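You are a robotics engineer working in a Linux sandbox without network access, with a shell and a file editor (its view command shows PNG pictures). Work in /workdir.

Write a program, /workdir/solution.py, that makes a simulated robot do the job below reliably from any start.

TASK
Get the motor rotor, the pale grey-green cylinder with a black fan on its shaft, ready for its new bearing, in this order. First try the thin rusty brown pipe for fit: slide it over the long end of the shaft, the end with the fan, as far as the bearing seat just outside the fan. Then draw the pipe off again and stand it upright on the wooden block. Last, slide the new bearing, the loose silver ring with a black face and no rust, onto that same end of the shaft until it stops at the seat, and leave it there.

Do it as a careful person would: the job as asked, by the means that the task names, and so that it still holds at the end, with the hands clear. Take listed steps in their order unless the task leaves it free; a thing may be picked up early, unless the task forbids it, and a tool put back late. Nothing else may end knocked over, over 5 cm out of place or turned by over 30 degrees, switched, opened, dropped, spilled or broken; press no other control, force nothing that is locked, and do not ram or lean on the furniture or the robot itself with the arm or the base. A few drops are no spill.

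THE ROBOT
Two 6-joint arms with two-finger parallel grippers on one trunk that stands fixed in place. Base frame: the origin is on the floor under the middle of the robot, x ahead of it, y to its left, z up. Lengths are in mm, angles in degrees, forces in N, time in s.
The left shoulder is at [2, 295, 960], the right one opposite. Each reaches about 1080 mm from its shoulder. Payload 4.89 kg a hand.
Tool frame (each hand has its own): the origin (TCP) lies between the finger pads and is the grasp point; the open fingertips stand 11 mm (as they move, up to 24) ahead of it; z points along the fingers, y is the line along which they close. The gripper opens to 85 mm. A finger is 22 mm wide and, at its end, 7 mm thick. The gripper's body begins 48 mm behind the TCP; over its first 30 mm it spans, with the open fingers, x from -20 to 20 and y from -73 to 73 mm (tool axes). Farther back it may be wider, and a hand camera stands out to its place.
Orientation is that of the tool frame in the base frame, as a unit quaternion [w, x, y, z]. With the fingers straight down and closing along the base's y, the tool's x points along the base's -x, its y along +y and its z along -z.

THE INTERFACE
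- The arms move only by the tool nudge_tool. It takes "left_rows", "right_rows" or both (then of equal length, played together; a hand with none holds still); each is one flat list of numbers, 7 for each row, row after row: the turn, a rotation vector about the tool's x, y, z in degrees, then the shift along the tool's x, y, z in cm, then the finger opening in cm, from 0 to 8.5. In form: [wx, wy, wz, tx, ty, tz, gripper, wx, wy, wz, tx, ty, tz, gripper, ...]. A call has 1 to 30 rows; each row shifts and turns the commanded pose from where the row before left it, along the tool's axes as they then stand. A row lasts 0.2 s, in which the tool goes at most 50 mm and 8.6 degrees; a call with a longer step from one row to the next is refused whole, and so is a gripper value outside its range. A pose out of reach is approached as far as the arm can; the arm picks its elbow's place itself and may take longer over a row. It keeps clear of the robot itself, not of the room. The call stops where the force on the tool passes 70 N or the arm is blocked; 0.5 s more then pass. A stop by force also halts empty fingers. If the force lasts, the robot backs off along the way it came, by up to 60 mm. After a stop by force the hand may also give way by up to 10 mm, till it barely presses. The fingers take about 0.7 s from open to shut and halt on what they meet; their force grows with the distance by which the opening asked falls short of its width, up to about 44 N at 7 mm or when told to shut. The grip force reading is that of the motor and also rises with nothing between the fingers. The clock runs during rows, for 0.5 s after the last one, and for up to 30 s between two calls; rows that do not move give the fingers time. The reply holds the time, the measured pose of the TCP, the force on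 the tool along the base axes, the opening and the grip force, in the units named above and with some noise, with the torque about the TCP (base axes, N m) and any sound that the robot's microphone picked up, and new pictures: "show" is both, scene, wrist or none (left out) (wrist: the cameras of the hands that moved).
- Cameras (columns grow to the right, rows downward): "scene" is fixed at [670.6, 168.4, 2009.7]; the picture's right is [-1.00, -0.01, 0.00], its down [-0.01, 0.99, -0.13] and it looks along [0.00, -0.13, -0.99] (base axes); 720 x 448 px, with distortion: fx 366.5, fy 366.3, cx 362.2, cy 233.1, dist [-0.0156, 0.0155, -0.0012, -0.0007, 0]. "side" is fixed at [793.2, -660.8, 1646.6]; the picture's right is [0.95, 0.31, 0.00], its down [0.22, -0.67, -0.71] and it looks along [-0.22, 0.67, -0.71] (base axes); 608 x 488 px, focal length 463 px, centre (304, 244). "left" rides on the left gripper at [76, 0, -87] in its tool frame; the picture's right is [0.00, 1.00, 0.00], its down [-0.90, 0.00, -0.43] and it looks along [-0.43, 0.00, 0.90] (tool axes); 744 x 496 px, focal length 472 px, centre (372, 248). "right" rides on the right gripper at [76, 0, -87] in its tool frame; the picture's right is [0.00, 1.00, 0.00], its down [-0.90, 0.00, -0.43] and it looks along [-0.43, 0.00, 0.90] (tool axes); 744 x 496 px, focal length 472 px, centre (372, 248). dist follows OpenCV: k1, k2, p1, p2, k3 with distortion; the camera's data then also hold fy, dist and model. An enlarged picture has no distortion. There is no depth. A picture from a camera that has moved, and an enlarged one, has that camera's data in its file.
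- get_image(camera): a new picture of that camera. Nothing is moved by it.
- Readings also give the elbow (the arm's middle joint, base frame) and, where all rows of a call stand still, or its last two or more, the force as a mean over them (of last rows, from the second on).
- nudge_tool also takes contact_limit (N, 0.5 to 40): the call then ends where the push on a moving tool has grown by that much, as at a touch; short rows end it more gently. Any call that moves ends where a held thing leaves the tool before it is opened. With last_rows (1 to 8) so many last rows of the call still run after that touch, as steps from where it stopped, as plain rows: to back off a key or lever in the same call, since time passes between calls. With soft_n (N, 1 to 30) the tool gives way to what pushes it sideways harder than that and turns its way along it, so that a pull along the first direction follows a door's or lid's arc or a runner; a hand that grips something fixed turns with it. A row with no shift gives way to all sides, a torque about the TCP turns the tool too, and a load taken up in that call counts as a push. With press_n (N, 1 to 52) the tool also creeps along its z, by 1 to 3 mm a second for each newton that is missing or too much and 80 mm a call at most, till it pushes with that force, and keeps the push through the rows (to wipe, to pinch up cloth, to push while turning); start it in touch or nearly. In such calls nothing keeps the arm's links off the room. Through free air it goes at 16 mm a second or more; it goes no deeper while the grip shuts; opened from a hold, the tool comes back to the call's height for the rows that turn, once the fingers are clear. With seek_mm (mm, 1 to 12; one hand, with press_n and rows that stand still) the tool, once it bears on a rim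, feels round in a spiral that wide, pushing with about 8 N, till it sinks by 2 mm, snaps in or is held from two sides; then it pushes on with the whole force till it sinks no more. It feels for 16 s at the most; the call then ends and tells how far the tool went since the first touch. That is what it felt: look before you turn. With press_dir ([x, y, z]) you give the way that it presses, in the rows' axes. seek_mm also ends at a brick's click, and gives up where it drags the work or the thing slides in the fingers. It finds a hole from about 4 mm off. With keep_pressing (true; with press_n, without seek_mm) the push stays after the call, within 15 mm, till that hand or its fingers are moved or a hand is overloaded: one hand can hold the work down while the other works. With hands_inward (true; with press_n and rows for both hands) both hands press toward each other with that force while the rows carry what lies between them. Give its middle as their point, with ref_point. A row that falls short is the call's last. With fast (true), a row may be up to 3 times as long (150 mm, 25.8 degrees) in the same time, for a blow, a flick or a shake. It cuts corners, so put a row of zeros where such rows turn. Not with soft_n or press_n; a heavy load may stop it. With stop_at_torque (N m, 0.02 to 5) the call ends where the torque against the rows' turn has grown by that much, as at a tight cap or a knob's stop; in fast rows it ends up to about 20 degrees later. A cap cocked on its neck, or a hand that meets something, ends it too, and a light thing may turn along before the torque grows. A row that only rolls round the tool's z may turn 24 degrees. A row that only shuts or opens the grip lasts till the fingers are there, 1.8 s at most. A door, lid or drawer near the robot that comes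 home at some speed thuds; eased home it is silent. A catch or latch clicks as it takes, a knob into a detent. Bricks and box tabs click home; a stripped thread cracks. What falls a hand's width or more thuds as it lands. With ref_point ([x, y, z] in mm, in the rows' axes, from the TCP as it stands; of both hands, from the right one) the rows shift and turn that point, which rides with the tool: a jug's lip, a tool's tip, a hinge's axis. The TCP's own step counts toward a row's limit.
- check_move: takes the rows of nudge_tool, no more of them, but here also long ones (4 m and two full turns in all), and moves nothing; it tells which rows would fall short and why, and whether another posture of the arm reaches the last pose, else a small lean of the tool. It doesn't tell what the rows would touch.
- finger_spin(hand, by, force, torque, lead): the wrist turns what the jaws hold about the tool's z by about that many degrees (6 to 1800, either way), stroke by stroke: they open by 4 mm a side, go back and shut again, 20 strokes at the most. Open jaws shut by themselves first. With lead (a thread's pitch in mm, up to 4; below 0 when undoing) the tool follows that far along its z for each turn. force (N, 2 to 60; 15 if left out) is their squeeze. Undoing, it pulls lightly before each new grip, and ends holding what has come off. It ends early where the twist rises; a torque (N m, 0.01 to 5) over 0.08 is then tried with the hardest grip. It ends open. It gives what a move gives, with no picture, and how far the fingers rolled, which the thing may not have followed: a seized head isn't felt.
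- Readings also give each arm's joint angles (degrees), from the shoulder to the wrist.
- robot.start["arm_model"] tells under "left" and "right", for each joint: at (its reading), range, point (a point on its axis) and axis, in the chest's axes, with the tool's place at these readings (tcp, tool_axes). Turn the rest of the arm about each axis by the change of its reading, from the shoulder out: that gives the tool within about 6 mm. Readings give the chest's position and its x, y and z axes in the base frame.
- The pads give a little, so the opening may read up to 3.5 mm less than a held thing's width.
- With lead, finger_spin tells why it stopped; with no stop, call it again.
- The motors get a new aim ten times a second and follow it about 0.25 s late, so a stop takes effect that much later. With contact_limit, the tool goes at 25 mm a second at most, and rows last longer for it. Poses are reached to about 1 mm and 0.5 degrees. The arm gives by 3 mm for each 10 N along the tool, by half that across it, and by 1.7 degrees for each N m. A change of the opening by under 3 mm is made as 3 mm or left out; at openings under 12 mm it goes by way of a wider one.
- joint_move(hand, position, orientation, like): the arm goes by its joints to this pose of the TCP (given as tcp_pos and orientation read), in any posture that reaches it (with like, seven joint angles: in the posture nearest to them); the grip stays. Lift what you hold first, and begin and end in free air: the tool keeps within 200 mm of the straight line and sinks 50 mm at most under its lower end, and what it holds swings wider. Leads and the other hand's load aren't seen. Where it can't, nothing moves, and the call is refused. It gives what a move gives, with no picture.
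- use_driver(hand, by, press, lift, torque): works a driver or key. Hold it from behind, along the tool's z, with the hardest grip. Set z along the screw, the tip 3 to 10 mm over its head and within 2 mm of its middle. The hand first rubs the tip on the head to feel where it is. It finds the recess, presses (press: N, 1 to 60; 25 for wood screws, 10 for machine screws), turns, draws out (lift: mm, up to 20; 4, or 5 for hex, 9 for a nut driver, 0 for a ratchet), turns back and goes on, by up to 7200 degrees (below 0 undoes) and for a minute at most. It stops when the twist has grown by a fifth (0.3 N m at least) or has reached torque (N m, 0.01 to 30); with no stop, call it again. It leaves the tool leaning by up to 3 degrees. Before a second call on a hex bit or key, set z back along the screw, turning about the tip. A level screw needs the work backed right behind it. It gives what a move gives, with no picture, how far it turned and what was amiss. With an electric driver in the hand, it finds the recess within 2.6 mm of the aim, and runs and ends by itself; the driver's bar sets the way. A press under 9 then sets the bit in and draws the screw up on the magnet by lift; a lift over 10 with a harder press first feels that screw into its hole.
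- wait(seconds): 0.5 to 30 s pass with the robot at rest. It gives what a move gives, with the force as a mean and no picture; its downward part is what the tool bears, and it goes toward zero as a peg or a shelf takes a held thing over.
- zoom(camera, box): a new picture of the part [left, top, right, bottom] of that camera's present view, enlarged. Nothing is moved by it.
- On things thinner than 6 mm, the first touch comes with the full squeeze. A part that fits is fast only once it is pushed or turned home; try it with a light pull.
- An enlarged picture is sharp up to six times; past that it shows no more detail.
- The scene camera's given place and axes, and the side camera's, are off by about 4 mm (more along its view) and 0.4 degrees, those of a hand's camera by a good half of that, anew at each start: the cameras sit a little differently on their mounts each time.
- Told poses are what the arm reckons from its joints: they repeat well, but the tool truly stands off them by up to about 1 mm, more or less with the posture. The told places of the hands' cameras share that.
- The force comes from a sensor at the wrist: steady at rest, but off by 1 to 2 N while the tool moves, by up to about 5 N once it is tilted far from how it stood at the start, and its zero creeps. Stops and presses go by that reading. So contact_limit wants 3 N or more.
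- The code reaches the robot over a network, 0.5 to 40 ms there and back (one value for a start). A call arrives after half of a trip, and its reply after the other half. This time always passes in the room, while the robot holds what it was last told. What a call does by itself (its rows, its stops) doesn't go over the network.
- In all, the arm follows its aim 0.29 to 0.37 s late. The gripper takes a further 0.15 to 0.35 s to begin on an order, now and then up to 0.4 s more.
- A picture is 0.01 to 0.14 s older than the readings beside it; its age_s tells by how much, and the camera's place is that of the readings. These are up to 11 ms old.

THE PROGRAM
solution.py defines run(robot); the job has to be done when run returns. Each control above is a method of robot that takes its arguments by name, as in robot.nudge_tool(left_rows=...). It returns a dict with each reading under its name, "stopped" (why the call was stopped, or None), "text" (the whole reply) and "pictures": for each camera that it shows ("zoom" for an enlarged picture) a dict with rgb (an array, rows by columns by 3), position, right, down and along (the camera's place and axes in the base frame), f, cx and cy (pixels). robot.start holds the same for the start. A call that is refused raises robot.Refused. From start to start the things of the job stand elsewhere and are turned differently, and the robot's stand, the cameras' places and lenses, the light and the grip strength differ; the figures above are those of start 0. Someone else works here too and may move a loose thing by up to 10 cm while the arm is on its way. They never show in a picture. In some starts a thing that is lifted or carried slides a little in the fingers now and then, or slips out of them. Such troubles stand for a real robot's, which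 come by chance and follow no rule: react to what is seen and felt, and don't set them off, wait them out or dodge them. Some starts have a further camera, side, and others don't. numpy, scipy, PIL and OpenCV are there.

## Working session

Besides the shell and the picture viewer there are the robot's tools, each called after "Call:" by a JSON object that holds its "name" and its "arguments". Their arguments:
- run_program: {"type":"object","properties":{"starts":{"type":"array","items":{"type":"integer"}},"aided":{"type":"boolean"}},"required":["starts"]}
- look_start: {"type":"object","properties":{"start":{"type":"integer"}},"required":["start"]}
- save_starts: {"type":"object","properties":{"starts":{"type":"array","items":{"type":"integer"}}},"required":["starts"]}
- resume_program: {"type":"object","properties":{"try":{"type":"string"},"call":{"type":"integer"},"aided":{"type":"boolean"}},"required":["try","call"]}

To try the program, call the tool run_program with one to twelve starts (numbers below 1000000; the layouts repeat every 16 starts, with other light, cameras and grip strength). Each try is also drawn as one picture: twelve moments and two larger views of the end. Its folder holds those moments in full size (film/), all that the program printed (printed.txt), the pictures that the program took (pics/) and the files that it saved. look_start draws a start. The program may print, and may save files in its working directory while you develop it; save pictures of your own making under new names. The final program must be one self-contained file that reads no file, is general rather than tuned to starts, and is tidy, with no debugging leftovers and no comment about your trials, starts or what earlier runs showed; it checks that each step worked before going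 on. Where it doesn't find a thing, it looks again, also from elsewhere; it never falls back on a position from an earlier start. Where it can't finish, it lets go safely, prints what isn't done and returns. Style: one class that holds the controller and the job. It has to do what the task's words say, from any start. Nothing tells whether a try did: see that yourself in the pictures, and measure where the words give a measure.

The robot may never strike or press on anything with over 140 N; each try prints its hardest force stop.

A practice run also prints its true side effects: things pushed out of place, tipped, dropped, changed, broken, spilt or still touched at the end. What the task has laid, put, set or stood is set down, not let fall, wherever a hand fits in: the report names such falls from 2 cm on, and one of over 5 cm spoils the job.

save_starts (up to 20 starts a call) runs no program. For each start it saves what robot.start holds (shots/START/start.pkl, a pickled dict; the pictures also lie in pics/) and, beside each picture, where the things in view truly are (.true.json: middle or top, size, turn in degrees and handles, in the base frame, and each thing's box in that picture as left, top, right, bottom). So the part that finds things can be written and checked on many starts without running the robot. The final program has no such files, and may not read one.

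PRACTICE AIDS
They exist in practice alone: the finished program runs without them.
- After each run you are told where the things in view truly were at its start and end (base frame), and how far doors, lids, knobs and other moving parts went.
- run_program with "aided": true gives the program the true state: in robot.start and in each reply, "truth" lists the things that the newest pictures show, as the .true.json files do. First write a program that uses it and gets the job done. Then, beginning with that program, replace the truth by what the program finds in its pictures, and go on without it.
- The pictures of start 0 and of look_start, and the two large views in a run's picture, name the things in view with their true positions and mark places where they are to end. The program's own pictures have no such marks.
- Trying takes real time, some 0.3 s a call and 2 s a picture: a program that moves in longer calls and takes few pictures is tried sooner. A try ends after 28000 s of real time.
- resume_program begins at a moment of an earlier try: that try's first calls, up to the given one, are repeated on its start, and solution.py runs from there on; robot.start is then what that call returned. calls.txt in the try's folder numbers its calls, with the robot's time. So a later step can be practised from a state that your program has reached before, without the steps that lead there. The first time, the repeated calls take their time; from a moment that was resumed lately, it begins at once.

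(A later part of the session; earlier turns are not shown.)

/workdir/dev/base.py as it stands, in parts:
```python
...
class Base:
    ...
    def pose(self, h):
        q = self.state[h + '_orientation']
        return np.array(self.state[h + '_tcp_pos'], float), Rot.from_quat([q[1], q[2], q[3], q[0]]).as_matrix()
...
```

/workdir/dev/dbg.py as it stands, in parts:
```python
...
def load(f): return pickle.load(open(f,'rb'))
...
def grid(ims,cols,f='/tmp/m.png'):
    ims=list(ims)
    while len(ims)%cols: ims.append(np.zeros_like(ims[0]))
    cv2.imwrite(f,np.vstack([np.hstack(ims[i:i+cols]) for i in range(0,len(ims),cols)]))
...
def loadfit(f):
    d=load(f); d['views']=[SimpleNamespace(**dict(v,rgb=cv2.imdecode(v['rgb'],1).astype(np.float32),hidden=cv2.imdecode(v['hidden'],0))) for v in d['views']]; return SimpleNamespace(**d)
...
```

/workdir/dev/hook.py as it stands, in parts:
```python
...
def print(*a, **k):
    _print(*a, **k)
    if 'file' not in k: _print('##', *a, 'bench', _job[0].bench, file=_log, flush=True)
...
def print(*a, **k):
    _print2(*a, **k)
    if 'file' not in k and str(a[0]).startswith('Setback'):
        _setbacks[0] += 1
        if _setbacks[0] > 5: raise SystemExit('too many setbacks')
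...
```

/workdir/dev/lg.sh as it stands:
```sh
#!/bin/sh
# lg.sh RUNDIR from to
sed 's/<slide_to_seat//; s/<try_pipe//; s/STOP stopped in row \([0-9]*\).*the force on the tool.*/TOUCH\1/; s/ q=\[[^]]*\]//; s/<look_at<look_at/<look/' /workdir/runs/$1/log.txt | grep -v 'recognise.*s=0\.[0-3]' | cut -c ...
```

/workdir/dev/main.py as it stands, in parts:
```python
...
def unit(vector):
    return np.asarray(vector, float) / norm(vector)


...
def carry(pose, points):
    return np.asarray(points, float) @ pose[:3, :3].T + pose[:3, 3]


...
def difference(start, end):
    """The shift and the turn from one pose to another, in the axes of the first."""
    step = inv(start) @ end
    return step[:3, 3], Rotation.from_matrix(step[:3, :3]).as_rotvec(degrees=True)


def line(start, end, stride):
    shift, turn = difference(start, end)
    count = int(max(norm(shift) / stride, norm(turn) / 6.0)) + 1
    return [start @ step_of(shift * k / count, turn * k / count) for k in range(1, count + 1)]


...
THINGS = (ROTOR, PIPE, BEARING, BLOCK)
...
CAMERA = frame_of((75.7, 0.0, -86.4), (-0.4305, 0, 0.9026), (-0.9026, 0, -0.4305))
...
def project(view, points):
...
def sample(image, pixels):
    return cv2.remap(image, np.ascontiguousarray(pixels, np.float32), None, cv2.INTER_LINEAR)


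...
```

View /workdir/runs/012_start3/film.png

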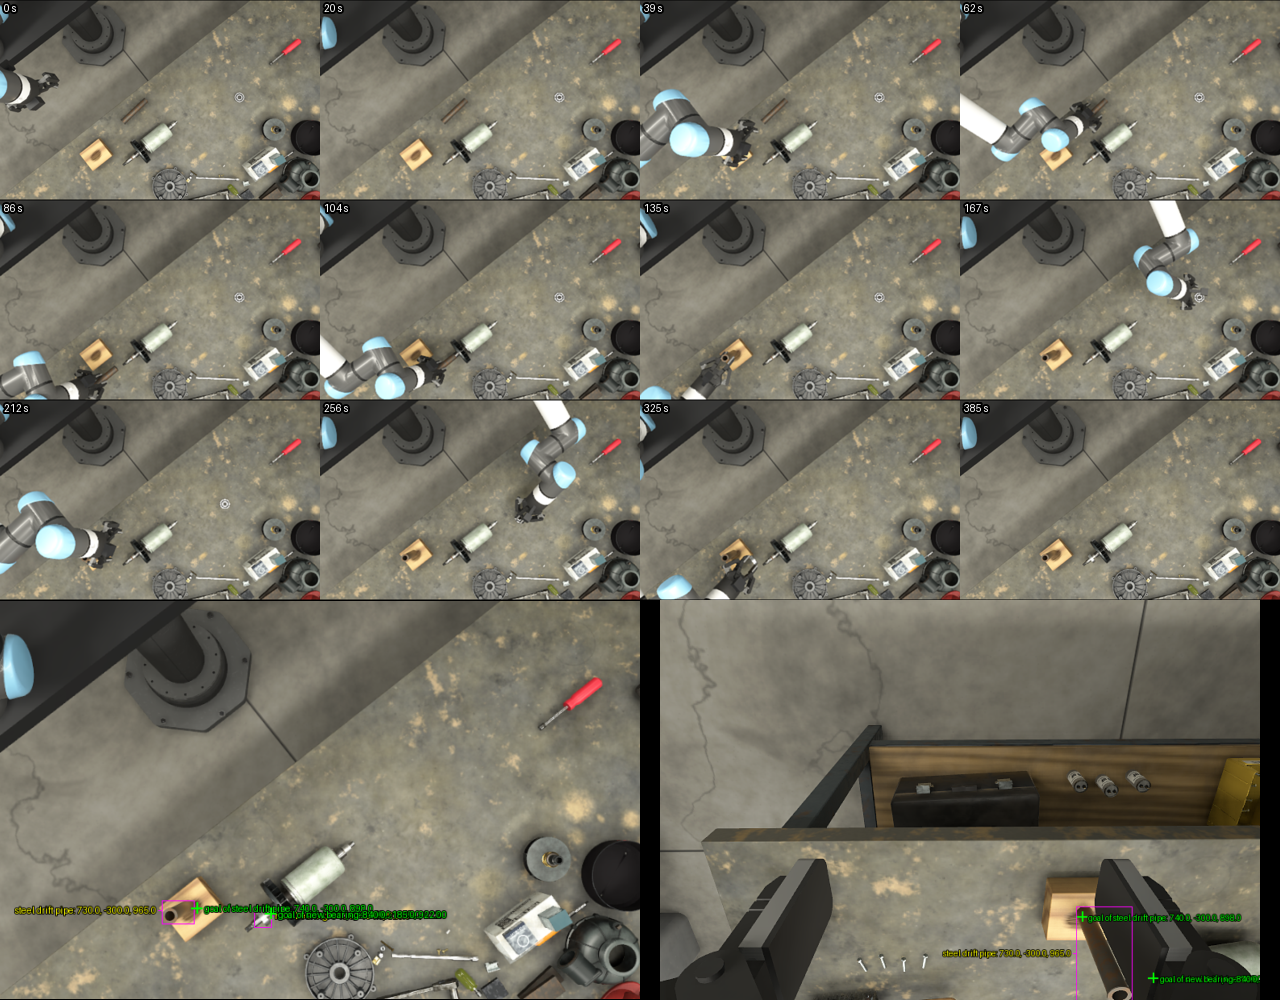

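```bash
cd /workdir; for n in 3 4 8; do echo == $n; dev/lg.sh 012_start$n 1 500 | grep -B4 'left the fingers' | cut -c1-150; done; for n in 3 4 6 7 8; do echo == $n; dev/lg.sh 012_start$n 1 500 | awk '/standing the pipe/{f=1} f' | awk '/sight_shaft/{g=1} g' | grep -v 'recognise\|like' | cut -c1-150; done
```

```text
== 3
 178.7 l move<get_clear<pick n=3 at [922.6, 309.0, 931.3] F=[0.5, -1.4, -0.9] w=40.0 
  fit044 bearing measure_hold<pick<take s=0.82 at [925.7 312.3 904.7] z [0.002, 0.0, 1.0] moved [ 0.02  1.04 -0.12 -0.    0.  ]
  fit045 bearing measure_hold<pick<take s=0.84 at [925.7 312.3 904.5] z [0.002, 0.0, 1.0] moved [ 0.02  1.06 -0.26 -0.    0.  ]
 184.1 l travel<set_down<take n=11 at [899.2, 196.8, 930.4] F=[1.0, -1.9, 0.1] w=0.0 STOP stopped in row 7 (left hand): the held thing left the tool; 
## Setback: the bearing has left the fingers. bench 859.5
--
 249.9 l move<get_clear<pick n=3 at [907.5, 252.1, 930.8] F=[2.3, -0.7, 0.7] w=40.0 
  fit064 bearing measure_hold<pick<take s=0.85 at [908.8 246.8 904.3] z [-0.001, -0.001, 1.0] moved [-0.16 -0.07 -0.02 -0.   -0.  ]
  fit065 bearing measure_hold<pick<take s=0.85 at [908.8 246.8 904.3] z [-0.001, -0.001, 1.0] moved [-0.16 -0.07 -0.05 -0.   -0.  ]
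 256.1 l travel<set_down<take n=9 at [885.2, 126.9, 931.6] F=[2.4, 0.0, 1.0] w=14.8 STOP stopped in row 9 (left hand): the held thing left the tool; 
## Setback: the bearing has left the fingers. bench 859.5
== 4
  79.9 r travel<sight_shaft n=16 at [905.2, -300.5, 1086.1] F=[-1.6, 0.7, -2.4] w=24.0 
  fit030 rotor confirm<sight_shaft s=0.64 at [ 839.5 -238.   920.9] z [-0.0, -0.986, 0.167] moved [ 0.45  0.9   0.79 -0.01 -0.19]
  86.1 r travel<sight_shaft n=12 at [824.4, -373.2, 999.0] F=[-1.1, 0.6, -1.9] w=24.0 
  87.4 r move<sight_shaft n=3 at [838.5, -381.4, 948.4] F=[-0.9, 0.8, 0.2] w=0.0 STOP stopped in row 3 (right hand): the held thing left the tool;
## Setback: the pipe has left the fingers. bench 860.25
== 8
 240.8 r move<get_clear<pick n=3 at [846.8, 81.5, 931.3] F=[0.7, -1.4, 0.8] w=39.7 
  fit054 bearing measure_hold<pick<take s=0.87 at [850.1  86.8 903.3] z [0.01, 0.001, 1.0] moved [-0.43 -0.9  -1.71  0.   -0.  ]
  fit055 bearing measure_hold<pick<take s=0.85 at [850.1  86.8 902.9] z [0.01, 0.001, 1.0] moved [-0.41 -0.89 -2.06  0.   -0.  ]
 245.3 r travel<sight_shaft n=54 at [848.2, 73.3, 1031.9] F=[0.5, -1.6, 2.3] w=0.0 STOP stopped in row 6 (right hand): the held thing left the tool;
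## Setback: the bearing has left the fingers. bench 860.25
== 3
 325.3 r travel<sight_shaft n=36 at [801.7, -251.5, 1023.6] F=[0.0, -0.3, -1.4] w=39.6 
  fit086 rotor confirm<sight_shaft s=0.68 at [ 839.9 -184.6  921.5] z [0.001, -0.987, 0.158] moved [-1.36  0.48  0.38  0.11 -0.05]
 329.3 r travel<sight_shaft n=6 at [851.4, -273.9, 980.6] F=[-0.2, -0.4, -1.4] w=39.6 
 330.1 r move<sight_shaft n=1 at [850.5, -272.9, 978.3] F=[0.0, -0.7, -1.4] w=39.6 
 331.5 r feel<sight_shaft n=4 at [850.6, -259.6, 976.5] F=[0.1, -0.9, -1.3] w=39.6 mouth [ 0.06 38.33 56.03] 
  fit087 bearing measure_hold<sight_shaft s=0.72 at [ 848.9 -233.5  966. ] z [-0.004, -0.987, 0.16] moved [-1.01 -1.1  -0.91  0.   -0.  ]
  fit088 bearing measure_hold<sight_shaft s=0.72 at [ 848.9 -232.6  965.9] z [-0.004, -0.987, 0.16] moved [-0.98 -1.02 -1.77  0.   -0.  ]
  fit089 rotor confirm<sight_shaft s=0.77 at [ 839.6 -185.   922. ] z [0.001, -0.987, 0.158] moved [-0.39  0.3   0.39 -0.   -0.02]
 335.6 r move<pass_step n=2 at [841.7, -270.1, 941.7] F=[0.0, -0.6, -1.3] w=39.6 mouth [ 0.27 -0.22 59.58] 
 338.2 r feel<slide<pass_step n=10 at [841.1, -247.5, 938.1] F=[0.5, -0.7, -1.1] w=39.6 mouth [-0.31 -0.38 36.7 ] 
 339.6 r feel<slide<pass_step n=13 at [841.6, -246.4, 937.8] F=[0.7, -0.5, -0.9] w=39.6 mouth [ 0.11 -0.23 35.54] TOUCH4
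 340.6 r feel<slide<pass_step n=2 at [841.2, -250.2, 939.2] F=[0.4, -0.4, -1.2] w=39.6 mouth [-0.11  0.53 39.49] 
  fit090 bearing measure_hold<pass_step s=0.75 at [ 839.7 -222.1  928. ] z [-0.007, -0.988, 0.156] moved [ 0.21 -0.44 -1.75  0.    0.  ]
  fit091 bearing measure_hold<pass_step s=0.71 at [ 839.6 -217.8  927.2] z [-0.007, -0.988, 0.156] moved [ 0.06 -0.65 -6.14 -0.    0.  ]
 343.5 r feel<slide<pass_step n=1 at [841.1, -252.1, 940.0] F=[0.2, -0.4, -0.9] w=39.6 mouth [-0.46  0.43 39.76] 
 347.1 r feel<slide<pass_step n=15 at [841.1, -235.3, 937.0] F=[0.2, -1.2, -0.9] w=39.6 mouth [-0.28 -0.04 22.74] 
 349.1 r feel<slide n=7 at [841.2, -218.7, 935.1] F=[0.8, -1.5, -2.7] w=39.6 mouth [-0.3   0.89  6.01] 
 351.1 r feel<slide n=22 at [841.5, -214.7, 934.3] F=[0.7, -1.6, -1.1] w=39.6 mouth [0.03 0.82 1.93] TOUCH7
 352.4 r feel<slide n=19 at [841.7, -214.8, 934.2] F=[0.4, -1.3, -0.9] w=39.6 mouth [0.19 0.87 1.99] TOUCH4
  fit092 bearing measure_hold<fit_bearing s=0.69 at [ 839.7 -185.5  922.2] z [0.001, -0.988, 0.154] moved [-0.16 -0.61 -1.37 -0.   -0.  ]
  fit093 bearing measure_hold<fit_bearing s=0.77 at [ 839.7 -184.5  922.1] z [0.001, -0.988, 0.154] moved [-0.13 -0.55 -2.37 -0.   -0.  ]
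 355.8 r set_fingers<let_go<fit_bearing n=1 at [841.7, -214.8, 934.1] F=[0.8, -0.7, -1.0] w=45.6 
 357.0 r set_fingers<let_go<fit_bearing n=1 at [841.7, -214.8, 934.2] F=[1.0, -0.7, -0.6] w=59.6 
 360.6 r feel<get_clear<let_go n=15 at [852.7, -262.5, 984.0] F=[0.1, -0.6, -1.0] w=59.6 
 366.0 r travel<look n=20 at [793.4, -265.9, 1134.2] F=[0.7, -1.0, -0.9] w=85.2 
  fit094 bearing confirm<bearing_sits<fit_bearing s=0.56 at [ 839.5 -183.5  923. ] z [-0.009, -0.985, 0.17] moved [-0.61  0.37 -3.22 -0.77 -0.82]
  fit095 rotor confirm<bearing_sits<fit_bearing s=0.78 at [ 840.2 -183.8  921. ] z [0.003, -0.987, 0.159] moved [ 0.77 -0.58 -1.32 -0.09  0.09]
## Done: sliding the bearing to its seat. bench 859.5
 370.4 r travel<look n=7 at [731.3, -311.2, 1110.2] F=[1.0, -0.5, -0.4] w=85.2 
 376.4 r travel<look n=8 at [722.1, -312.7, 1227.0] F=[0.8, -1.0, -0.5] w=85.2 
## Done: seeing that the pipe still stands. bench 859.5
 384.7 r travel<park<withdraw n=21 at [419.9, -479.8, 1239.1] F=[0.7, -0.9, -0.2] w=85.2 
== 4
 257.2 r travel<sight_shaft n=33 at [799.6, -303.9, 1023.8] F=[-1.9, -0.6, -1.1] w=40.0 
  fit076 rotor confirm<sight_shaft s=0.70 at [ 839.4 -236.6  921. ] z [0.005, -0.986, 0.169] moved [-0.6  -0.31 -0.5   0.03  0.19]
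 261.2 r travel<sight_shaft n=6 at [851.1, -325.6, 979.9] F=[-1.5, -1.6, -1.3] w=40.0 
 262.0 r move<sight_shaft n=1 at [850.9, -324.4, 979.2] F=[-1.4, -0.8, -0.8] w=40.0 
 263.4 r feel<sight_shaft n=4 at [850.5, -311.2, 976.6] F=[-2.0, -0.8, -0.9] w=40.0 mouth [-0.25 38.14 56.05] 
  fit077 bearing measure_hold<sight_shaft s=0.63 at [ 848.9 -284.4  964.9] z [0.012, -0.985, 0.17] moved [ 0.32 -1.71 -1.57  0.    0.  ]
  fit078 bearing measure_hold<sight_shaft s=0.71 at [ 848.9 -283.6  964.8] z [0.012, -0.985, 0.17] moved [ 0.3  -1.65 -2.41 -0.    0.  ]
  fit079 rotor confirm<sight_shaft s=0.78 at [ 839.4 -236.8  921.2] z [0.005, -0.986, 0.169] moved [ 0.01  0.19  0.22  0.01 -0.02]
 267.6 r move<pass_step n=2 at [841.2, -323.1, 943.5] F=[-1.4, -0.7, -0.9] w=40.0 mouth [ 0.01  0.6  59.48] 
 270.2 r feel<slide<pass_step n=10 at [840.4, -302.2, 938.7] F=[-1.1, -1.3, -0.8] w=40.0 mouth [-0.35 -0.75 38.07] 
 272.7 r feel<slide<pass_step n=14 at [840.8, -293.6, 938.0] F=[-1.6, -1.2, -1.3] w=40.0 mouth [-0.32  0.03 29.49] TOUCH10
 273.7 r feel<slide<pass_step n=2 at [841.2, -297.7, 938.5] F=[-1.4, -1.7, -1.1] w=40.0 mouth [ 0.3   0.   33.61] 
  fit080 bearing measure_hold<pass_step s=0.74 at [ 840.1 -269.8  926.7] z [0.002, -0.986, 0.167] moved [ 0.08  0.02 -0.14 -0.    0.  ]
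  fit081 bearing measure_hold<pass_step s=0.74 at [ 840.1 -269.7  926.7] z [0.002, -0.986, 0.167] moved [ 0.08  0.02 -0.18 -0.    0.  ]
 276.6 r feel<slide<pass_step n=1 at [841.3, -297.7, 938.5] F=[-1.6, -1.6, -0.9] w=40.0 mouth [ 0.48  0.05 33.47] 
 278.4 r feel<slide<pass_step n=10 at [841.8, -293.8, 937.2] F=[-1.5, -1.8, -0.6] w=40.0 mouth [ 1.14 -0.43 29.41] TOUCH6
 279.4 r feel<slide<pass_step n=2 at [841.4, -297.3, 939.0] F=[-1.2, -1.1, -1.2] w=40.0 mouth [ 0.32  0.32 33.23] 
  fit082 bearing measure_hold<pass_step s=0.73 at [ 840.  -269.4  927.1] z [0.009, -0.984, 0.176] moved [-0.02  0.15 -0.09 -0.   -0.  ]
  fit083 bearing measure_hold<pass_step s=0.73 at [ 840.  -269.3  927.1] z [0.009, -0.984, 0.176] moved [-0.02  0.16 -0.11 -0.   -0.  ]
 282.3 r feel<slide<pass_step n=1 at [841.4, -298.4, 938.8] F=[-1.4, -1.3, -1.1] w=40.0 mouth [ 0.38  0.38 34.12] 
 285.1 r feel<slide<pass_step n=11 at [840.9, -286.4, 937.6] F=[-1.5, -1.3, -0.8] w=40.0 mouth [-0.13  1.1  22.08] 
 287.1 r feel<slide n=7 at [842.0, -270.3, 934.4] F=[-2.0, -1.8, -1.6] w=40.0 mouth [1.12 0.97 5.68] 
 289.8 r feel<slide n=22 at [841.6, -261.2, 932.8] F=[-2.7, -1.9, -0.3] w=40.0 mouth [ 0.76  0.8  -3.55] TOUCH11
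 291.1 r feel<slide n=14 at [841.5, -261.2, 932.8] F=[-1.4, -1.3, -0.6] w=39.6 mouth [ 0.69  0.81 -3.56] TOUCH4
  fit084 bearing measure_hold<fit_bearing s=0.77 at [ 840.3 -233.9  921.2] z [0.001, -0.986, 0.167] moved [ 0.02 -0.1   0.73  0.    0.  ]
  fit085 bearing measure_hold<fit_bearing s=0.78 at [ 840.3 -234.1  921.3] z [0.001, -0.986, 0.167] moved [ 0.02 -0.1   0.99  0.    0.  ]
 294.9 r set_fingers<let_go<fit_bearing n=1 at [841.7, -261.1, 933.0] F=[-1.5, -1.3, -0.3] w=46.0 
 296.1 r set_fingers<let_go<fit_bearing n=1 at [841.7, -261.1, 933.0] F=[-1.3, -1.2, -0.5] w=60.0 
 299.5 r feel<get_clear<let_go n=14 at [853.7, -308.2, 983.5] F=[-1.3, -1.3, -0.9] w=60.0 
 304.7 r travel<look n=20 at [792.3, -316.7, 1133.0] F=[-0.9, 0.4, 0.4] w=84.8 
  fit086 bearing confirm<bearing_sits<fit_bearing s=0.55 at [ 839.2 -235.8  920.9] z [-0.006, -0.986, 0.167] moved [-0.87 -0.98  2.57  0.05 -0.38]
  fit087 rotor confirm<bearing_sits<fit_bearing s=0.78 at [ 839.4 -237.2  920.3] z [0.004, -0.986, 0.169] moved [ 0.16 -0.96  0.23  0.   -0.03]
## Done: sliding the bearing to its seat. bench 860.25
 309.8 r travel<look n=11 at [723.5, -365.2, 1229.3] F=[0.5, 0.3, 0.1] w=84.8 
## Done: seeing that the pipe still stands. bench 860.25
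 318.4 r travel<park<withdraw n=21 at [420.2, -479.6, 1240.3] F=[0.5, 0.3, -0.3] w=84.8 
== 6
 205.1 r travel<sight_shaft n=53 at [803.3, -305.2, 1025.3] F=[1.9, -1.0, -1.5] w=39.6 
  fit049 rotor confirm<sight_shaft s=0.71 at [ 840.1 -237.1  921.5] z [-0.0, -0.986, 0.165] moved [ 0.22 -0.31 -0.58  0.03  0.1 ]
 209.0 r travel<sight_shaft n=6 at [851.3, -325.2, 980.7] F=[1.7, -0.2, -3.0] w=39.6 
 209.9 r move<sight_shaft n=1 at [851.0, -325.9, 979.6] F=[1.7, -0.9, -2.1] w=39.6 
 211.3 r feel<sight_shaft n=4 at [851.0, -312.9, 976.4] F=[1.6, -0.6, -2.0] w=39.6 mouth [ 0.19 37.65 56.4 ] 
  fit050 bearing measure_hold<sight_shaft s=0.69 at [ 848.9 -286.7  964.6] z [-0.005, -0.986, 0.166] moved [-0.45 -2.15 -0.42  0.   -0.  ]
  fit051 bearing measure_hold<sight_shaft s=0.69 at [ 848.9 -286.6  964.6] z [-0.005, -0.986, 0.166] moved [-0.43 -2.18 -0.56  0.   -0.  ]
  fit052 rotor confirm<sight_shaft s=0.76 at [ 839.6 -237.1  921.5] z [-0.001, -0.986, 0.165] moved [-0.51 -0.11  0.03 -0.01 -0.02]
 215.4 r move<pass_step n=2 at [841.6, -322.3, 943.1] F=[1.9, -0.7, -2.4] w=39.6 mouth [-0.45 -0.04 59.74] 
 218.0 r feel<slide<pass_step n=10 at [842.1, -299.8, 939.5] F=[1.7, -1.3, -2.3] w=39.6 mouth [ 0.28  0.17 36.97] 
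 221.3 r feel<slide<pass_step n=13 at [842.0, -285.3, 936.5] F=[2.3, -1.3, -2.3] w=39.6 mouth [ 0.22 -0.35 22.16] 
 223.3 r feel<slide n=7 at [842.2, -269.5, 934.9] F=[2.0, -0.7, -2.1] w=39.6 mouth [0.18 0.91 6.25] 
 225.8 r feel<slide n=22 at [842.1, -259.7, 933.2] F=[1.7, 1.1, -1.0] w=39.6 mouth [-0.    0.68 -3.66] TOUCH10
 227.2 r feel<slide n=14 at [842.0, -259.7, 933.2] F=[1.9, -1.3, -1.9] w=39.6 mouth [-0.12  0.61 -3.65] TOUCH4
  fit053 bearing measure_hold<fit_bearing s=0.75 at [ 839.8 -236.8  922.5] z [0.004, -0.987, 0.162] moved [0.06 0.44 3.48 0.   0.  ]
  fit054 bearing measure_hold<fit_bearing s=0.84 at [ 839.8 -238.5  922.6] z [0.004, -0.987, 0.162] moved [ 0.08  0.26  5.16 -0.    0.  ]
 230.5 r set_fingers<let_go<fit_bearing n=1 at [842.2, -259.8, 932.2] F=[1.1, -0.4, -1.5] w=45.6 
 231.8 r set_fingers<let_go<fit_bearing n=1 at [842.2, -259.8, 932.3] F=[1.2, -0.6, -2.0] w=59.7 
 235.2 r feel<get_clear<let_go n=14 at [852.9, -307.3, 983.0] F=[1.8, -0.7, -2.1] w=59.7 
 240.3 r travel<look n=19 at [793.5, -318.0, 1134.0] F=[1.8, 0.6, -2.1] w=85.2 
  fit055 bearing confirm<bearing_sits<fit_bearing s=0.52 at [ 840.3 -235.6  921.9] z [-0.001, -0.986, 0.165] moved [ 0.62  0.16  2.22 -0.06 -0.3 ]
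  fit056 rotor confirm<bearing_sits<fit_bearing s=0.78 at [ 840.7 -237.   921.1] z [-0.001, -0.986, 0.166] moved [ 1.12 -0.11 -0.21 -0.04 -0.02]
## Done: sliding the bearing to its seat. bench 858.75
 245.4 r travel<look n=11 at [723.6, -364.8, 1228.6] F=[0.3, 0.0, -1.5] w=85.2 
## Done: seeing that the pipe still stands. bench 858.75
 254.8 r travel<park<withdraw n=21 at [420.3, -480.4, 1239.8] F=[0.4, 0.7, -1.0] w=85.2 
== 7
 195.8 r travel<sight_shaft n=34 at [752.6, -252.7, 1025.5] F=[0.4, 1.4, -0.4] w=39.8 
 199.8 r travel<sight_shaft n=11 at [869.0, -258.7, 991.0] F=[0.7, 1.2, 0.6] w=39.8 
  fit045 rotor confirm<sight_shaft s=0.68 at [ 790.6 -184.9  921.5] z [-0.007, -0.987, 0.159] moved [ 0.27 -0.52 -0.24 -0.06 -0.21]
 205.7 r travel<sight_shaft n=9 at [802.2, -274.7, 981.9] F=[1.0, 0.5, 0.1] w=39.8 
 206.5 r move<sight_shaft n=1 at [802.5, -274.3, 979.4] F=[1.6, 0.8, 0.4] w=39.8 
 207.9 r feel<sight_shaft n=4 at [801.8, -261.1, 977.8] F=[1.2, 0.8, 0.1] w=39.8 mouth [-0.41 38.36 56.57] 
  fit046 bearing measure_hold<sight_shaft s=0.62 at [ 800.2 -234.   965.8] z [-0.004, -0.988, 0.156] moved [-0.12 -0.89 -0.96  0.   -0.  ]
  fit047 bearing measure_hold<sight_shaft s=0.70 at [ 800.2 -233.4  965.8] z [-0.004, -0.988, 0.156] moved [-0.11 -0.81 -1.62  0.   -0.  ]
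  fit048 rotor confirm<sight_shaft s=0.79 at [ 790.7 -185.   921.5] z [-0.007, -0.987, 0.159] moved [ 0.15  0.02  0.11 -0.01 -0.01]
 212.1 r move<pass_step n=2 at [791.9, -271.1, 943.3] F=[1.5, 1.0, -0.1] w=39.8 mouth [-0.16  0.33 59.36] 
 214.6 r feel<slide<pass_step n=9 at [792.0, -249.7, 938.7] F=[2.0, 0.8, -0.3] w=39.8 mouth [ 0.42 -0.56 37.45] 
 217.8 r feel<slide<pass_step n=13 at [792.1, -233.4, 937.4] F=[1.4, 1.1, -0.3] w=39.8 mouth [-0.22  0.61 21.17] 
 219.8 r feel<slide n=7 at [792.0, -218.3, 934.2] F=[1.0, 0.5, 0.2] w=39.8 mouth [-0.03 -0.31  5.79] 
 222.4 r feel<slide n=22 at [792.6, -211.1, 932.9] F=[0.8, -0.1, 0.6] w=39.8 mouth [ 0.57 -0.3  -1.53] TOUCH10
 223.6 r feel<slide n=16 at [792.5, -211.2, 932.7] F=[0.5, 0.0, 0.8] w=39.8 mouth [ 0.44 -0.31 -1.52] TOUCH3
  fit049 bearing measure_hold<fit_bearing s=0.78 at [ 790.6 -184.1  920.9] z [-0.009, -0.987, 0.158] moved [-0.41 -0.06  0.51  0.   -0.  ]
  fit050 bearing measure_hold<fit_bearing s=0.80 at [ 790.6 -184.5  920.9] z [-0.009, -0.987, 0.158] moved [-0.41 -0.08  0.93  0.   -0.  ]
 227.5 r set_fingers<let_go<fit_bearing n=1 at [792.5, -211.2, 932.6] F=[1.1, 1.1, 0.9] w=45.6 
 229.1 r set_fingers<let_go<fit_bearing n=1 at [792.5, -211.2, 932.6] F=[0.6, 1.0, 0.8] w=59.7 
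 232.7 r feel<get_clear<let_go n=15 at [804.1, -259.0, 983.1] F=[0.6, 0.5, 0.8] w=59.7 
 235.9 r travel<look n=10 at [791.4, -278.3, 1133.6] F=[0.7, 0.5, 0.3] w=85.0 
  fit051 bearing confirm<bearing_sits<fit_bearing s=0.58 at [ 790.9 -184.4  921.3] z [-0.012, -0.985, 0.175] moved [-0.23  0.34  0.93 -0.9  -0.48]
  fit052 rotor confirm<bearing_sits<fit_bearing s=0.79 at [ 790.9 -183.7  920.8] z [-0.002, -0.987, 0.158] moved [ 0.34 -0.46 -1.41  0.    0.26]
## Done: sliding the bearing to its seat. bench 860.25
 240.7 r travel<look n=10 at [681.4, -314.3, 1227.1] F=[1.5, -0.2, -0.1] w=85.0 
## Done: seeing that the pipe still stands. bench 860.25
 249.5 r travel<park<withdraw n=23 at [418.9, -479.2, 1239.7] F=[0.9, 0.1, 0.2] w=85.0 
== 8
 245.3 r travel<sight_shaft n=54 at [848.2, 73.3, 1031.9] F=[0.5, -1.6, 2.3] w=0.0 STOP stopped in row 6 (right hand): the held thing left the tool;
## Setback: the bearing has left the fingers. bench 860.25
 249.0 r feel<get_clear n=15 at [827.4, 35.8, 1088.2] F=[1.0, -1.3, 1.0] w=0.0 
 256.3 r travel<look n=27 at [798.0, -179.2, 1125.2] F=[0.6, -0.3, 1.5] w=85.1 
 271.3 r travel<look n=17 at [770.8, 31.7, 1221.0] F=[0.4, -1.0, 1.9] w=85.1 
 283.3 r travel<pick<take n=35 at [821.5, 52.1, 934.3] F=[0.8, -1.2, 1.9] w=60.0 
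  fit075 bearing confirm<pick<take s=0.85 at [832.   91.7 858.9] z [-0.001, -0.0, 1.0] moved [ 1.04  0.5  -1.17 -0.01  0.02]
 285.7 r move<pick<take n=1 at [823.4, 59.6, 927.2] F=[0.5, -1.9, 1.5] w=60.0 
 288.8 r feel<pick<take n=12 at [830.5, 86.5, 890.8] F=[0.5, -1.7, 1.7] w=60.0 
 291.2 r feel<just_off_bench<pick n=17 at [830.6, 86.8, 881.7] F=[0.6, -1.5, 2.7] w=60.0 TOUCH9
 292.0 r move<pick<take n=1 at [830.4, 86.6, 885.9] F=[0.5, -1.1, 1.3] w=60.0 
 294.0 r set_fingers<pick<take n=1 at [830.4, 86.6, 886.0] F=[0.5, -1.4, 1.3] w=39.7 
 295.3 r move<get_clear<pick n=3 at [830.5, 86.6, 931.0] F=[0.4, -1.2, 0.8] w=39.7 
  fit076 bearing measure_hold<pick<take s=0.89 at [832.6  91.8 903.1] z [-0.003, -0.005, 1.0] moved [-0.68  0.13 -1.74 -0.   -0.  ]
  fit077 bearing measure_hold<pick<take s=0.85 at [832.6  91.8 902.7] z [-0.003, -0.005, 1.0] moved [-0.66  0.13 -2.1   0.   -0.  ]
 309.2 r travel<sight_shaft n=49 at [892.1, -326.7, 982.6] F=[0.9, -1.7, 0.9] w=39.7 
 310.2 r move<sight_shaft n=1 at [894.5, -327.0, 978.9] F=[0.9, -1.2, 0.4] w=39.7 
 311.6 r feel<sight_shaft n=4 at [893.9, -313.9, 978.4] F=[0.7, -1.8, 0.7] w=39.7 mouth [-0.18 39.08 56.7 ] 
  fit078 bearing measure_hold<sight_shaft s=0.75 at [ 894.2 -288.6  967.1] z [0.003, -0.988, 0.154] moved [ 1.17 -1.81  1.36  0.    0.  ]
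  fit079 bearing measure_hold<sight_shaft s=0.75 at [ 894.3 -289.8  967.1] z [0.003, -0.988, 0.154] moved [ 1.18 -1.92  2.53  0.    0.  ]
  fit080 rotor confirm<sight_shaft s=0.82 at [ 891.1 -236.7  922. ] z [0.002, -0.987, 0.159] moved [-1.48  0.9  -0.34  0.01 -0.11]
 315.8 r move<pass_step n=2 at [890.9, -321.0, 942.4] F=[0.6, -1.5, 0.8] w=39.7 mouth [-0.09 -0.57 59.73] 
 318.4 r feel<slide<pass_step n=10 at [891.1, -297.8, 939.0] F=[0.6, -1.6, 0.1] w=39.7 mouth [ 0.19 -0.06 36.24] 
 321.4 r feel<slide<pass_step n=12 at [891.0, -285.4, 936.8] F=[0.4, -1.4, 0.7] w=39.7 mouth [ 0.35 -0.24 23.64] 
 323.6 r feel<slide n=8 at [890.3, -267.6, 934.3] F=[0.7, -1.6, 0.0] w=39.7 mouth [-0.56  0.07  5.68] 
 325.9 r feel<slide n=22 at [890.8, -261.5, 933.6] F=[0.0, -2.5, 0.4] w=39.7 mouth [ 0.    0.31 -0.44] TOUCH9
 327.2 r feel<slide n=17 at [890.9, -261.5, 933.6] F=[0.4, -2.6, 1.0] w=39.7 mouth [ 0.1   0.31 -0.44] TOUCH4
  fit081 bearing measure_hold<fit_bearing s=0.89 at [ 891.5 -239.1  922.5] z [0.006, -0.988, 0.157] moved [ 0.32 -0.17  2.91  0.    0.  ]
  fit082 bearing measure_hold<fit_bearing s=0.87 at [ 891.5 -239.4  922.5] z [0.006, -0.988, 0.157] moved [ 0.31 -0.19  3.28  0.    0.  ]
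 331.0 r set_fingers<let_go<fit_bearing n=1 at [890.9, -261.5, 933.5] F=[0.5, -1.6, 1.1] w=46.1 
 332.2 r set_fingers<let_go<fit_bearing n=1 at [890.9, -261.5, 933.5] F=[0.6, -1.6, 1.1] w=60.0 
 335.9 r feel<get_clear<let_go n=15 at [891.6, -309.8, 985.0] F=[0.5, -1.0, 0.5] w=60.0 
 340.4 r travel<look n=15 at [845.5, -315.7, 1134.3] F=[0.5, -0.7, 1.5] w=84.8 
  fit083 bearing confirm<bearing_sits<fit_bearing s=0.59 at [ 891.4 -236.4  922.1] z [-0.008, -0.988, 0.154] moved [ 0.22 -0.1   0.22  0.2  -0.76]
  fit084 rotor confirm<bearing_sits<fit_bearing s=0.74 at [ 891.8 -235.7  921.4] z [-0.001, -0.987, 0.161] moved [ 0.67 -0.41 -1.06 -0.12 -0.18]
## Done: sliding the bearing to its seat. bench 860.25
 344.7 r travel<look n=7 at [782.2, -363.4, 1111.3] F=[-0.2, 0.0, 0.1] w=84.8 
 351.4 r travel<look n=11 at [735.9, -431.9, 1209.0] F=[0.6, -1.1, 1.0] w=84.8 
## Done: seeing that the pipe still stands. bench 860.25
 361.1 r travel<park<withdraw n=22 at [420.4, -480.5, 1241.0] F=[0.1, 0.2, 0.4] w=84.8 
```

```bash
cd /workdir/dev; cat > holds.py <<'E'
from calib import *
for run in sys.argv[2:]:
    print('==',run); last=None
    for f in sorted(glob.glob(f'../runs/{run}/fit*.pkl')):
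        d=load(f)
        if d['name']!=sys.argv[1] or 'measure_hold' not in d['where'] or d['doubt'][1]<4: continue
        th={t.name:t for t in THINGS}[d['name']]
        cam=d['views'][0]['pose']; toolc=cam@inv(d['mount'])@inv(CAMERA)
        a=np.concatenate(difference(th.grip,inv(toolc)@d['pose']))[:5]; b=np.concatenate(difference(th.grip,inv(d['tool'])@d['pose']))[:5]
        print(f[-10:-4],d['hand'][0],d['where'][13:30].ljust(18),'s%.2f'%d['support'],'cam',a,'read',b[:3],'w',d['width'])
E
OMP_NUM_THREADS=1 python3 holds.py bearing 012_start{3,4,5,6,7,8};  OMP_NUM_THREADS=1 python3 holds.py pipe 012_start{3,4,5,6,7,8}
```

```text
== 012_start3
fit045 l pick<take          s0.84 cam [-0.01  0.3  -0.18  0.08  0.01] read [ 0.02  1.06 -0.26] w 40.0
fit065 l pick<take          s0.85 cam [-0.01 -0.07 -0.06  0.05  0.07] read [-0.16 -0.07 -0.05] w 40.0
fit085 r pick<take          s0.88 cam [-0.09 -0.54 -0.1  -0.08 -0.  ] read [ 0.93  0.18 -0.5 ] w 39.6
fit088 r sight_shaft<slide  s0.72 cam [ 0.27 -0.54 -1.77 -0.01 -0.01] read [-0.05 -0.85 -2.1 ] w 39.6
fit091 r pass_step<slide_t  s0.71 cam [-0.15 -0.99 -7.   -0.06  0.03] read [-0.02 -1.58 -7.37] w 39.6
fit093 r slide_to_seat<fit  s0.77 cam [ 0.05 -1.42 -5.08 -0.04 -0.  ] read [ 0.   -1.92 -5.36] w 39.6
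== 012_start4
fit075 r pick<take          s0.81 cam [-0.14  0.37 -0.57 -0.03 -0.06] read [ 0.26  0.2  -0.82] w 40.0
fit078 r sight_shaft<slide  s0.71 cam [-0.22 -1.18 -3.02  0.03  0.05] read [ 0.55 -1.48 -2.97] w 40.0
fit081 r pass_step<slide_t  s0.74 cam [-0.18 -1.13 -3.06  0.05  0.04] read [ 0.63 -1.46 -3.15] w 40.0
fit083 r pass_step<slide_t  s0.73 cam [-0.13 -1.17 -2.97  0.01 -0.05] read [ 0.62 -1.3  -3.22] w 40.0
fit085 r slide_to_seat<fit  s0.78 cam [-0.12 -1.38 -2.28  0.06 -0.  ] read [ 0.64 -1.4  -2.21] w 39.6
== 012_start5
fit064 l pick<take          s0.86 cam [-0.05  0.31 -0.89  0.06 -0.02] read [ 0.08  0.68 -0.65] w 39.6
fit066 l set_down<take      s0.82 cam [-0.05  0.3  -0.77  0.01 -0.01] read [ 0.11  0.74 -0.96] w 39.6
fit073 r pick<take          s0.82 cam [-0.15  0.25 -0.29  0.1   0.05] read [ 0.67 -0.09 -1.07] w 39.6
== 012_start6
fit048 r pick<take          s0.80 cam [-0.08 -1.11 -0.92  0.08 -0.03] read [ 0.06  0.06 -1.33] w 39.6
fit051 r sight_shaft<slide  s0.69 cam [ 0.09 -1.16 -2.45  0.02  0.03] read [-0.38 -2.11 -1.58] w 39.6
fit054 r slide_to_seat<fit  s0.84 cam [ 0.02 -0.93  2.73 -0.02  0.04] read [-0.31 -1.82  3.72] w 39.6
== 012_start7
fit044 r pick<take          s0.84 cam [-0.08 -1.37 -0.76  0.09 -0.03] read [ 0.6  -1.17 -1.63] w 39.8
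fit047 r sight_shaft<slide  s0.70 cam [-0.02 -1.27 -2.28  0.07  0.12] read [ 0.45 -2.   -2.72] w 39.8
fit050 r slide_to_seat<fit  s0.80 cam [ 0.02 -1.55 -1.14  0.1   0.05] read [ 0.04 -2.09 -1.8 ] w 39.8
== 012_start8
fit046 l pick<take          s0.81 cam [ 0.09  0.17 -0.54 -0.01  0.03] read [-0.08  0.68 -0.27] w 39.7
fit048 l set_down<take      s0.81 cam [ 0.06  0.21 -0.24  0.   -0.02] read [-0.12  0.89 -0.19] w 39.7
fit055 r pick<take          s0.85 cam [ 0.08 -0.7  -1.41  0.02 -0.03] read [-0.41 -0.89 -2.06] w 39.7
fit077 r pick<take          s0.85 cam [ 0.07 -0.03 -1.27 -0.09  0.03] read [-0.66  0.13 -2.1 ] w 39.7
fit079 r sight_shaft<slide  s0.75 cam [-0.25 -0.95  0.58  0.14  0.02] read [ 0.5  -1.8   0.79] w 39.7
fit082 r slide_to_seat<fit  s0.87 cam [-0.07 -1.21  2.64  0.09  0.07] read [ 0.8  -1.88  2.89] w 39.7
== 012_start3
fit026 r pick<take          s0.69 cam [-0.06  1.72  1.39 -0.08  0.15] read [-0.2   1.34  0.96] w 24.0
fit029 r sight_shaft<slide  s0.83 cam [-0.14  2.27  1.1   2.33  0.1 ] read [-0.26  2.17  0.49] w 24.0
fit032 r slide_to_seat<try  s0.80 cam [0.02 2.21 1.09 2.31 0.02] read [-0.32  2.18  0.47] w 24.0
fit039 r set_down<stand_pi  s0.88 cam [-0.1   2.18  1.12  2.26  0.07] read [-0.08  1.7   0.71] w 24.0
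== 012_start4
fit029 r pick<take          s0.78 cam [-0.05  0.88 -0.8  -0.49 -0.09] read [ 0.29  0.61 -0.64] w 24.0
fit056 r pick<take          s0.86 cam [-0.28  1.34 -0.85 -0.24  0.13] read [ 0.66  0.54 -0.76] w 24.0
fit059 r sight_shaft<slide  s0.87 cam [-0.22  0.4  -1.14  2.45  0.2 ] read [ 0.46  0.16 -1.37] w 24.0
fit062 r slide_to_seat<try  s0.86 cam [-0.22  0.59 -1.13  2.61  0.21] read [ 0.22  0.08 -1.4 ] w 24.0
fit069 r set_down<stand_pi  s0.92 cam [-0.53 -3.39 -2.38  2.01  0.4 ] read [ 0.05 -2.79 -2.86] w 24.0
== 012_start5
fit026 r pick<take          s0.66 cam [-0.13  2.14  0.56  0.18  0.19] read [-0.28  1.79  0.21] w 24.0
fit029 r sight_shaft<slide  s0.84 cam [ 0.11 -5.21 -0.87  2.99 -0.1 ] read [-0.29 -5.21 -1.15] w 24.0
fit032 r slide_to_seat<try  s0.82 cam [ 0.29 -5.45 -0.88  2.81 -0.21] read [-0.23 -5.42 -1.16] w 24.0
fit039 r set_down<stand_pi  s0.89 cam [ 0.22 -5.98 -0.86  2.46 -0.2 ] read [ 0.73 -4.52 -1.38] w 24.0
== 012_start6
fit029 r pick<take          s0.70 cam [ 0.22  2.69 -0.75  0.25 -0.03] read [-0.44  2.24 -0.02] w 24.0
fit032 r sight_shaft<slide  s0.84 cam [-0.1   1.6  -0.89 -0.14  0.07] read [-0.82  1.22 -0.14] w 24.0
fit035 r slide_to_seat<try  s0.81 cam [-0.07  1.6  -0.9  -0.11  0.02] read [-0.66  1.33 -0.51] w 24.0
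fit042 r set_down<stand_pi  s0.89 cam [ 0.03  1.42 -0.91 -0.19 -0.05] read [-0.74  2.03 -1.74] w 24.0
== 012_start7
fit025 r pick<take          s0.76 cam [-0.04  2.19  0.41  0.16  0.01] read [-0.15  1.4  -0.05] w 24.2
fit028 r sight_shaft<slide  s0.84 cam [ 0.01  2.24  0.42  0.18 -0.06] read [-0.27  1.71 -0.01] w 24.2
fit031 r slide_to_seat<try  s0.73 cam [-0.01  2.23  0.4   0.19 -0.07] read [ 0.01  1.55 -0.42] w 24.2
fit038 r set_down<stand_pi  s0.81 cam [ 0.21  2.02  0.37  0.08 -0.18] read [-0.22  1.65 -0.49] w 24.2
== 012_start8
fit027 r pick<take          s0.82 cam [-0.03  1.7  -0.5   0.07 -0.06] read [0.37 0.79 0.01] w 24.0
fit030 r sight_shaft<slide  s0.85 cam [ 0.08  1.74 -0.5   0.08 -0.11] read [ 0.52  1.35 -0.32] w 24.0
fit033 r slide_to_seat<try  s0.83 cam [ 0.12  1.89 -0.51  0.2  -0.14] read [ 0.82  1.25 -0.55] w 24.0
fit040 r set_down<stand_pi  s0.92 cam [ 0.18  1.96 -0.5   0.32 -0.18] read [ 0.69  1.79 -1.31] w 24.0
```

```bash
cd /workdir/dev; cat > seat.py <<'E'
from calib import *
ims=[]
for run in sys.argv[1:]:
    fs=[f for f in sorted(glob.glob(f'../runs/{run}/fit*.pkl')) if 'bearing_sits' in load(f)['where']]
    if not fs: continue
    b,r=loadfit(fs[-2]),loadfit(fs[-1]); v=b.views[0]
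    eye=carry(inv(r.pose),v.pose[:3,3]); e=unit(eye*[1,1,0]); s=np.cross([0,0,1],e)
    zz,xx=np.meshgrid(np.arange(-35,50,0.14),np.arange(-24,24,0.14))
    pts=zz[...,None]*np.array([0,0,1.])+xx[...,None]*s
    im=np.ascontiguousarray(sample(v.rgb,project(v,carry(r.pose,pts)))[:,:,::-1]).astype(np.uint8)
    for z in (-12,0,12,32,46.6): cv2.line(im,(int((z+35)/.14),0),(int((z+35)/.14),25),(0,0,255),1)
    cv2.putText(im,f'{run} eye {eye.round()} rel {np.concatenate(difference(r.pose,b.pose))[:5].round(1)}',(4,330),0,0.45,(0,255,255),1,cv2.LINE_AA); ims.append(im)
grid(ims,3)
E
OMP_NUM_THREADS=1 python3 seat.py 012_start{3,4,6,7,8}
```

```text
(no output)
```

View /tmp/m.png

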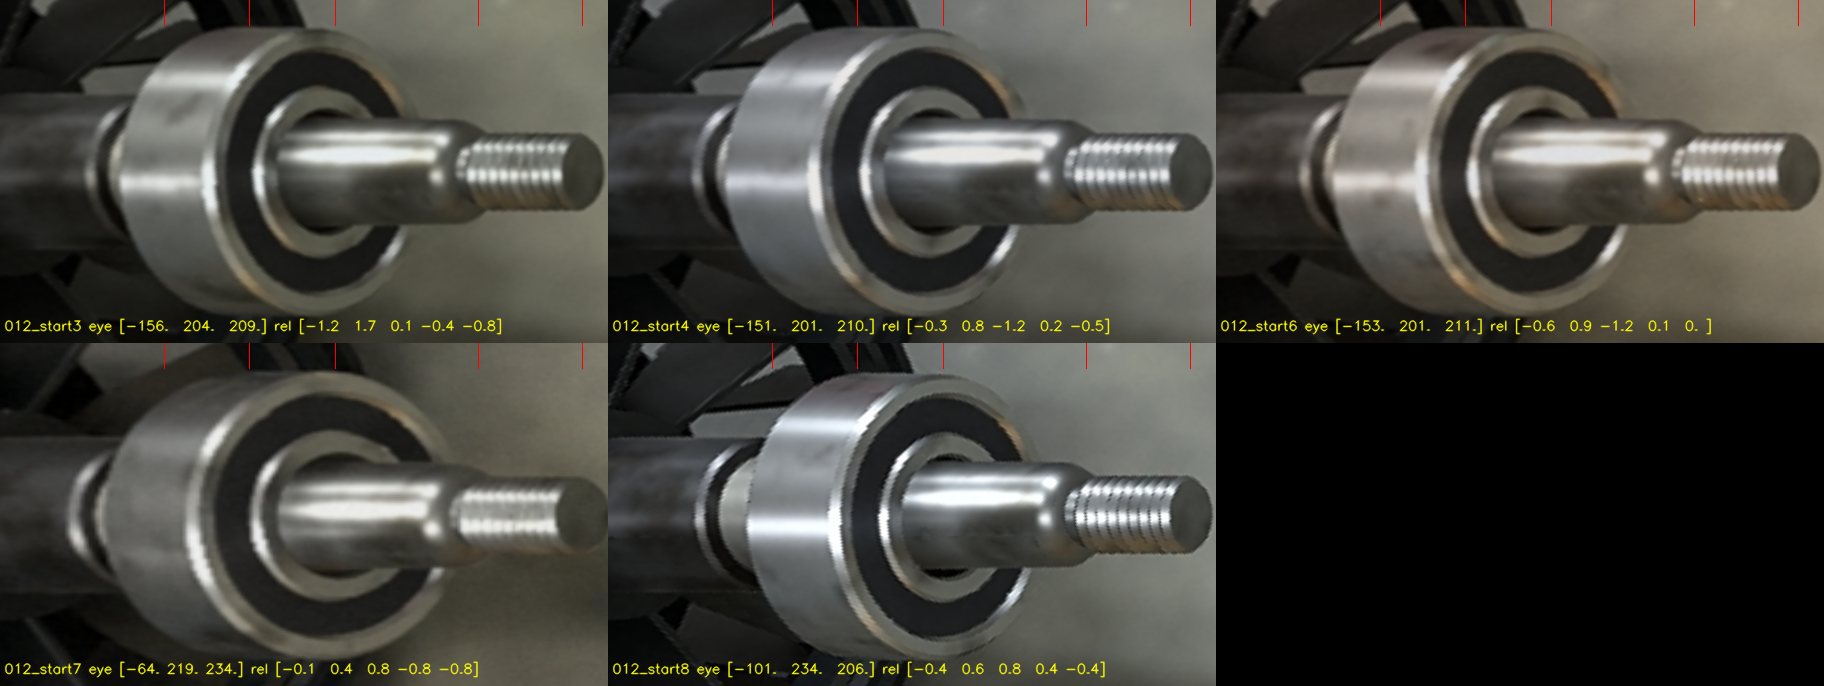

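```bash
cd /workdir; tail -32 runs/012_start8/calls.txt | cut -c1-220; python3 - <<'E'
import sys; sys.path.insert(0,'dev')
from dbg import *
d=load('runs/012_start8/fit080.pkl'); np.set_printoptions(precision=5); print(repr(d['pose']),repr(d['held']),repr(d['mount']))
E
grep -n "resume\|open(" runs/005_start0/solution.py | head
```

```text
135 296.4 s get_image
136 304.8 s nudge_tool
137 309.2 s nudge_tool
138 310.2 s nudge_tool
139 311.6 s nudge_tool
140 312.7 s wait
141 312.7 s get_image
142 313.7 s zoom
143 315.8 s nudge_tool
144 318.4 s nudge_tool
145 321.4 s nudge_tool
146 323.6 s nudge_tool
147 325.9 s nudge_tool
148 327.2 s nudge_tool
149 328.3 s wait
150 328.3 s get_image
151 331.0 s nudge_tool
152 332.2 s nudge_tool
153 335.9 s nudge_tool
154 340.4 s nudge_tool
155 341.5 s wait
156 341.5 s get_image
157 341.6 s zoom
158 344.7 s nudge_tool
159 345.8 s wait
160 345.9 s get_image
161 347.5 s zoom
162 351.4 s nudge_tool
163 352.5 s wait
164 352.5 s get_image
165 355.6 s zoom
166 361.1 s nudge_tool
array([[   0.99993,    0.01128,    0.00239,  891.11503],
       [   0.00057,    0.15878,   -0.98731, -236.68635],
       [  -0.01152,    0.98725,    0.15876,  921.99613],
       [   0.     ,    0.     ,    0.     ,    1.     ]]) array([[ -0.     ,  -0.78801,   0.61566, -10.81109],
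       [ -1.     ,   0.     ,  -0.     ,  -0.4892 ],
       [  0.     ,  -0.61566,  -0.78801,  25.54133],
       [  0.     ,   0.     ,   0.     ,   1.     ]]) array([[ 1.     , -0.00049, -0.00023,  3.31991],
       [ 0.00049,  1.     , -0.00001, -1.65759],
       [ 0.00023,  0.00001,  1.     ,  2.75062],
       [ 0.     ,  0.     ,  0.     ,  1.     ]])
48:        pickle.dump(pic, open(name + '.pkl', 'wb'))
```

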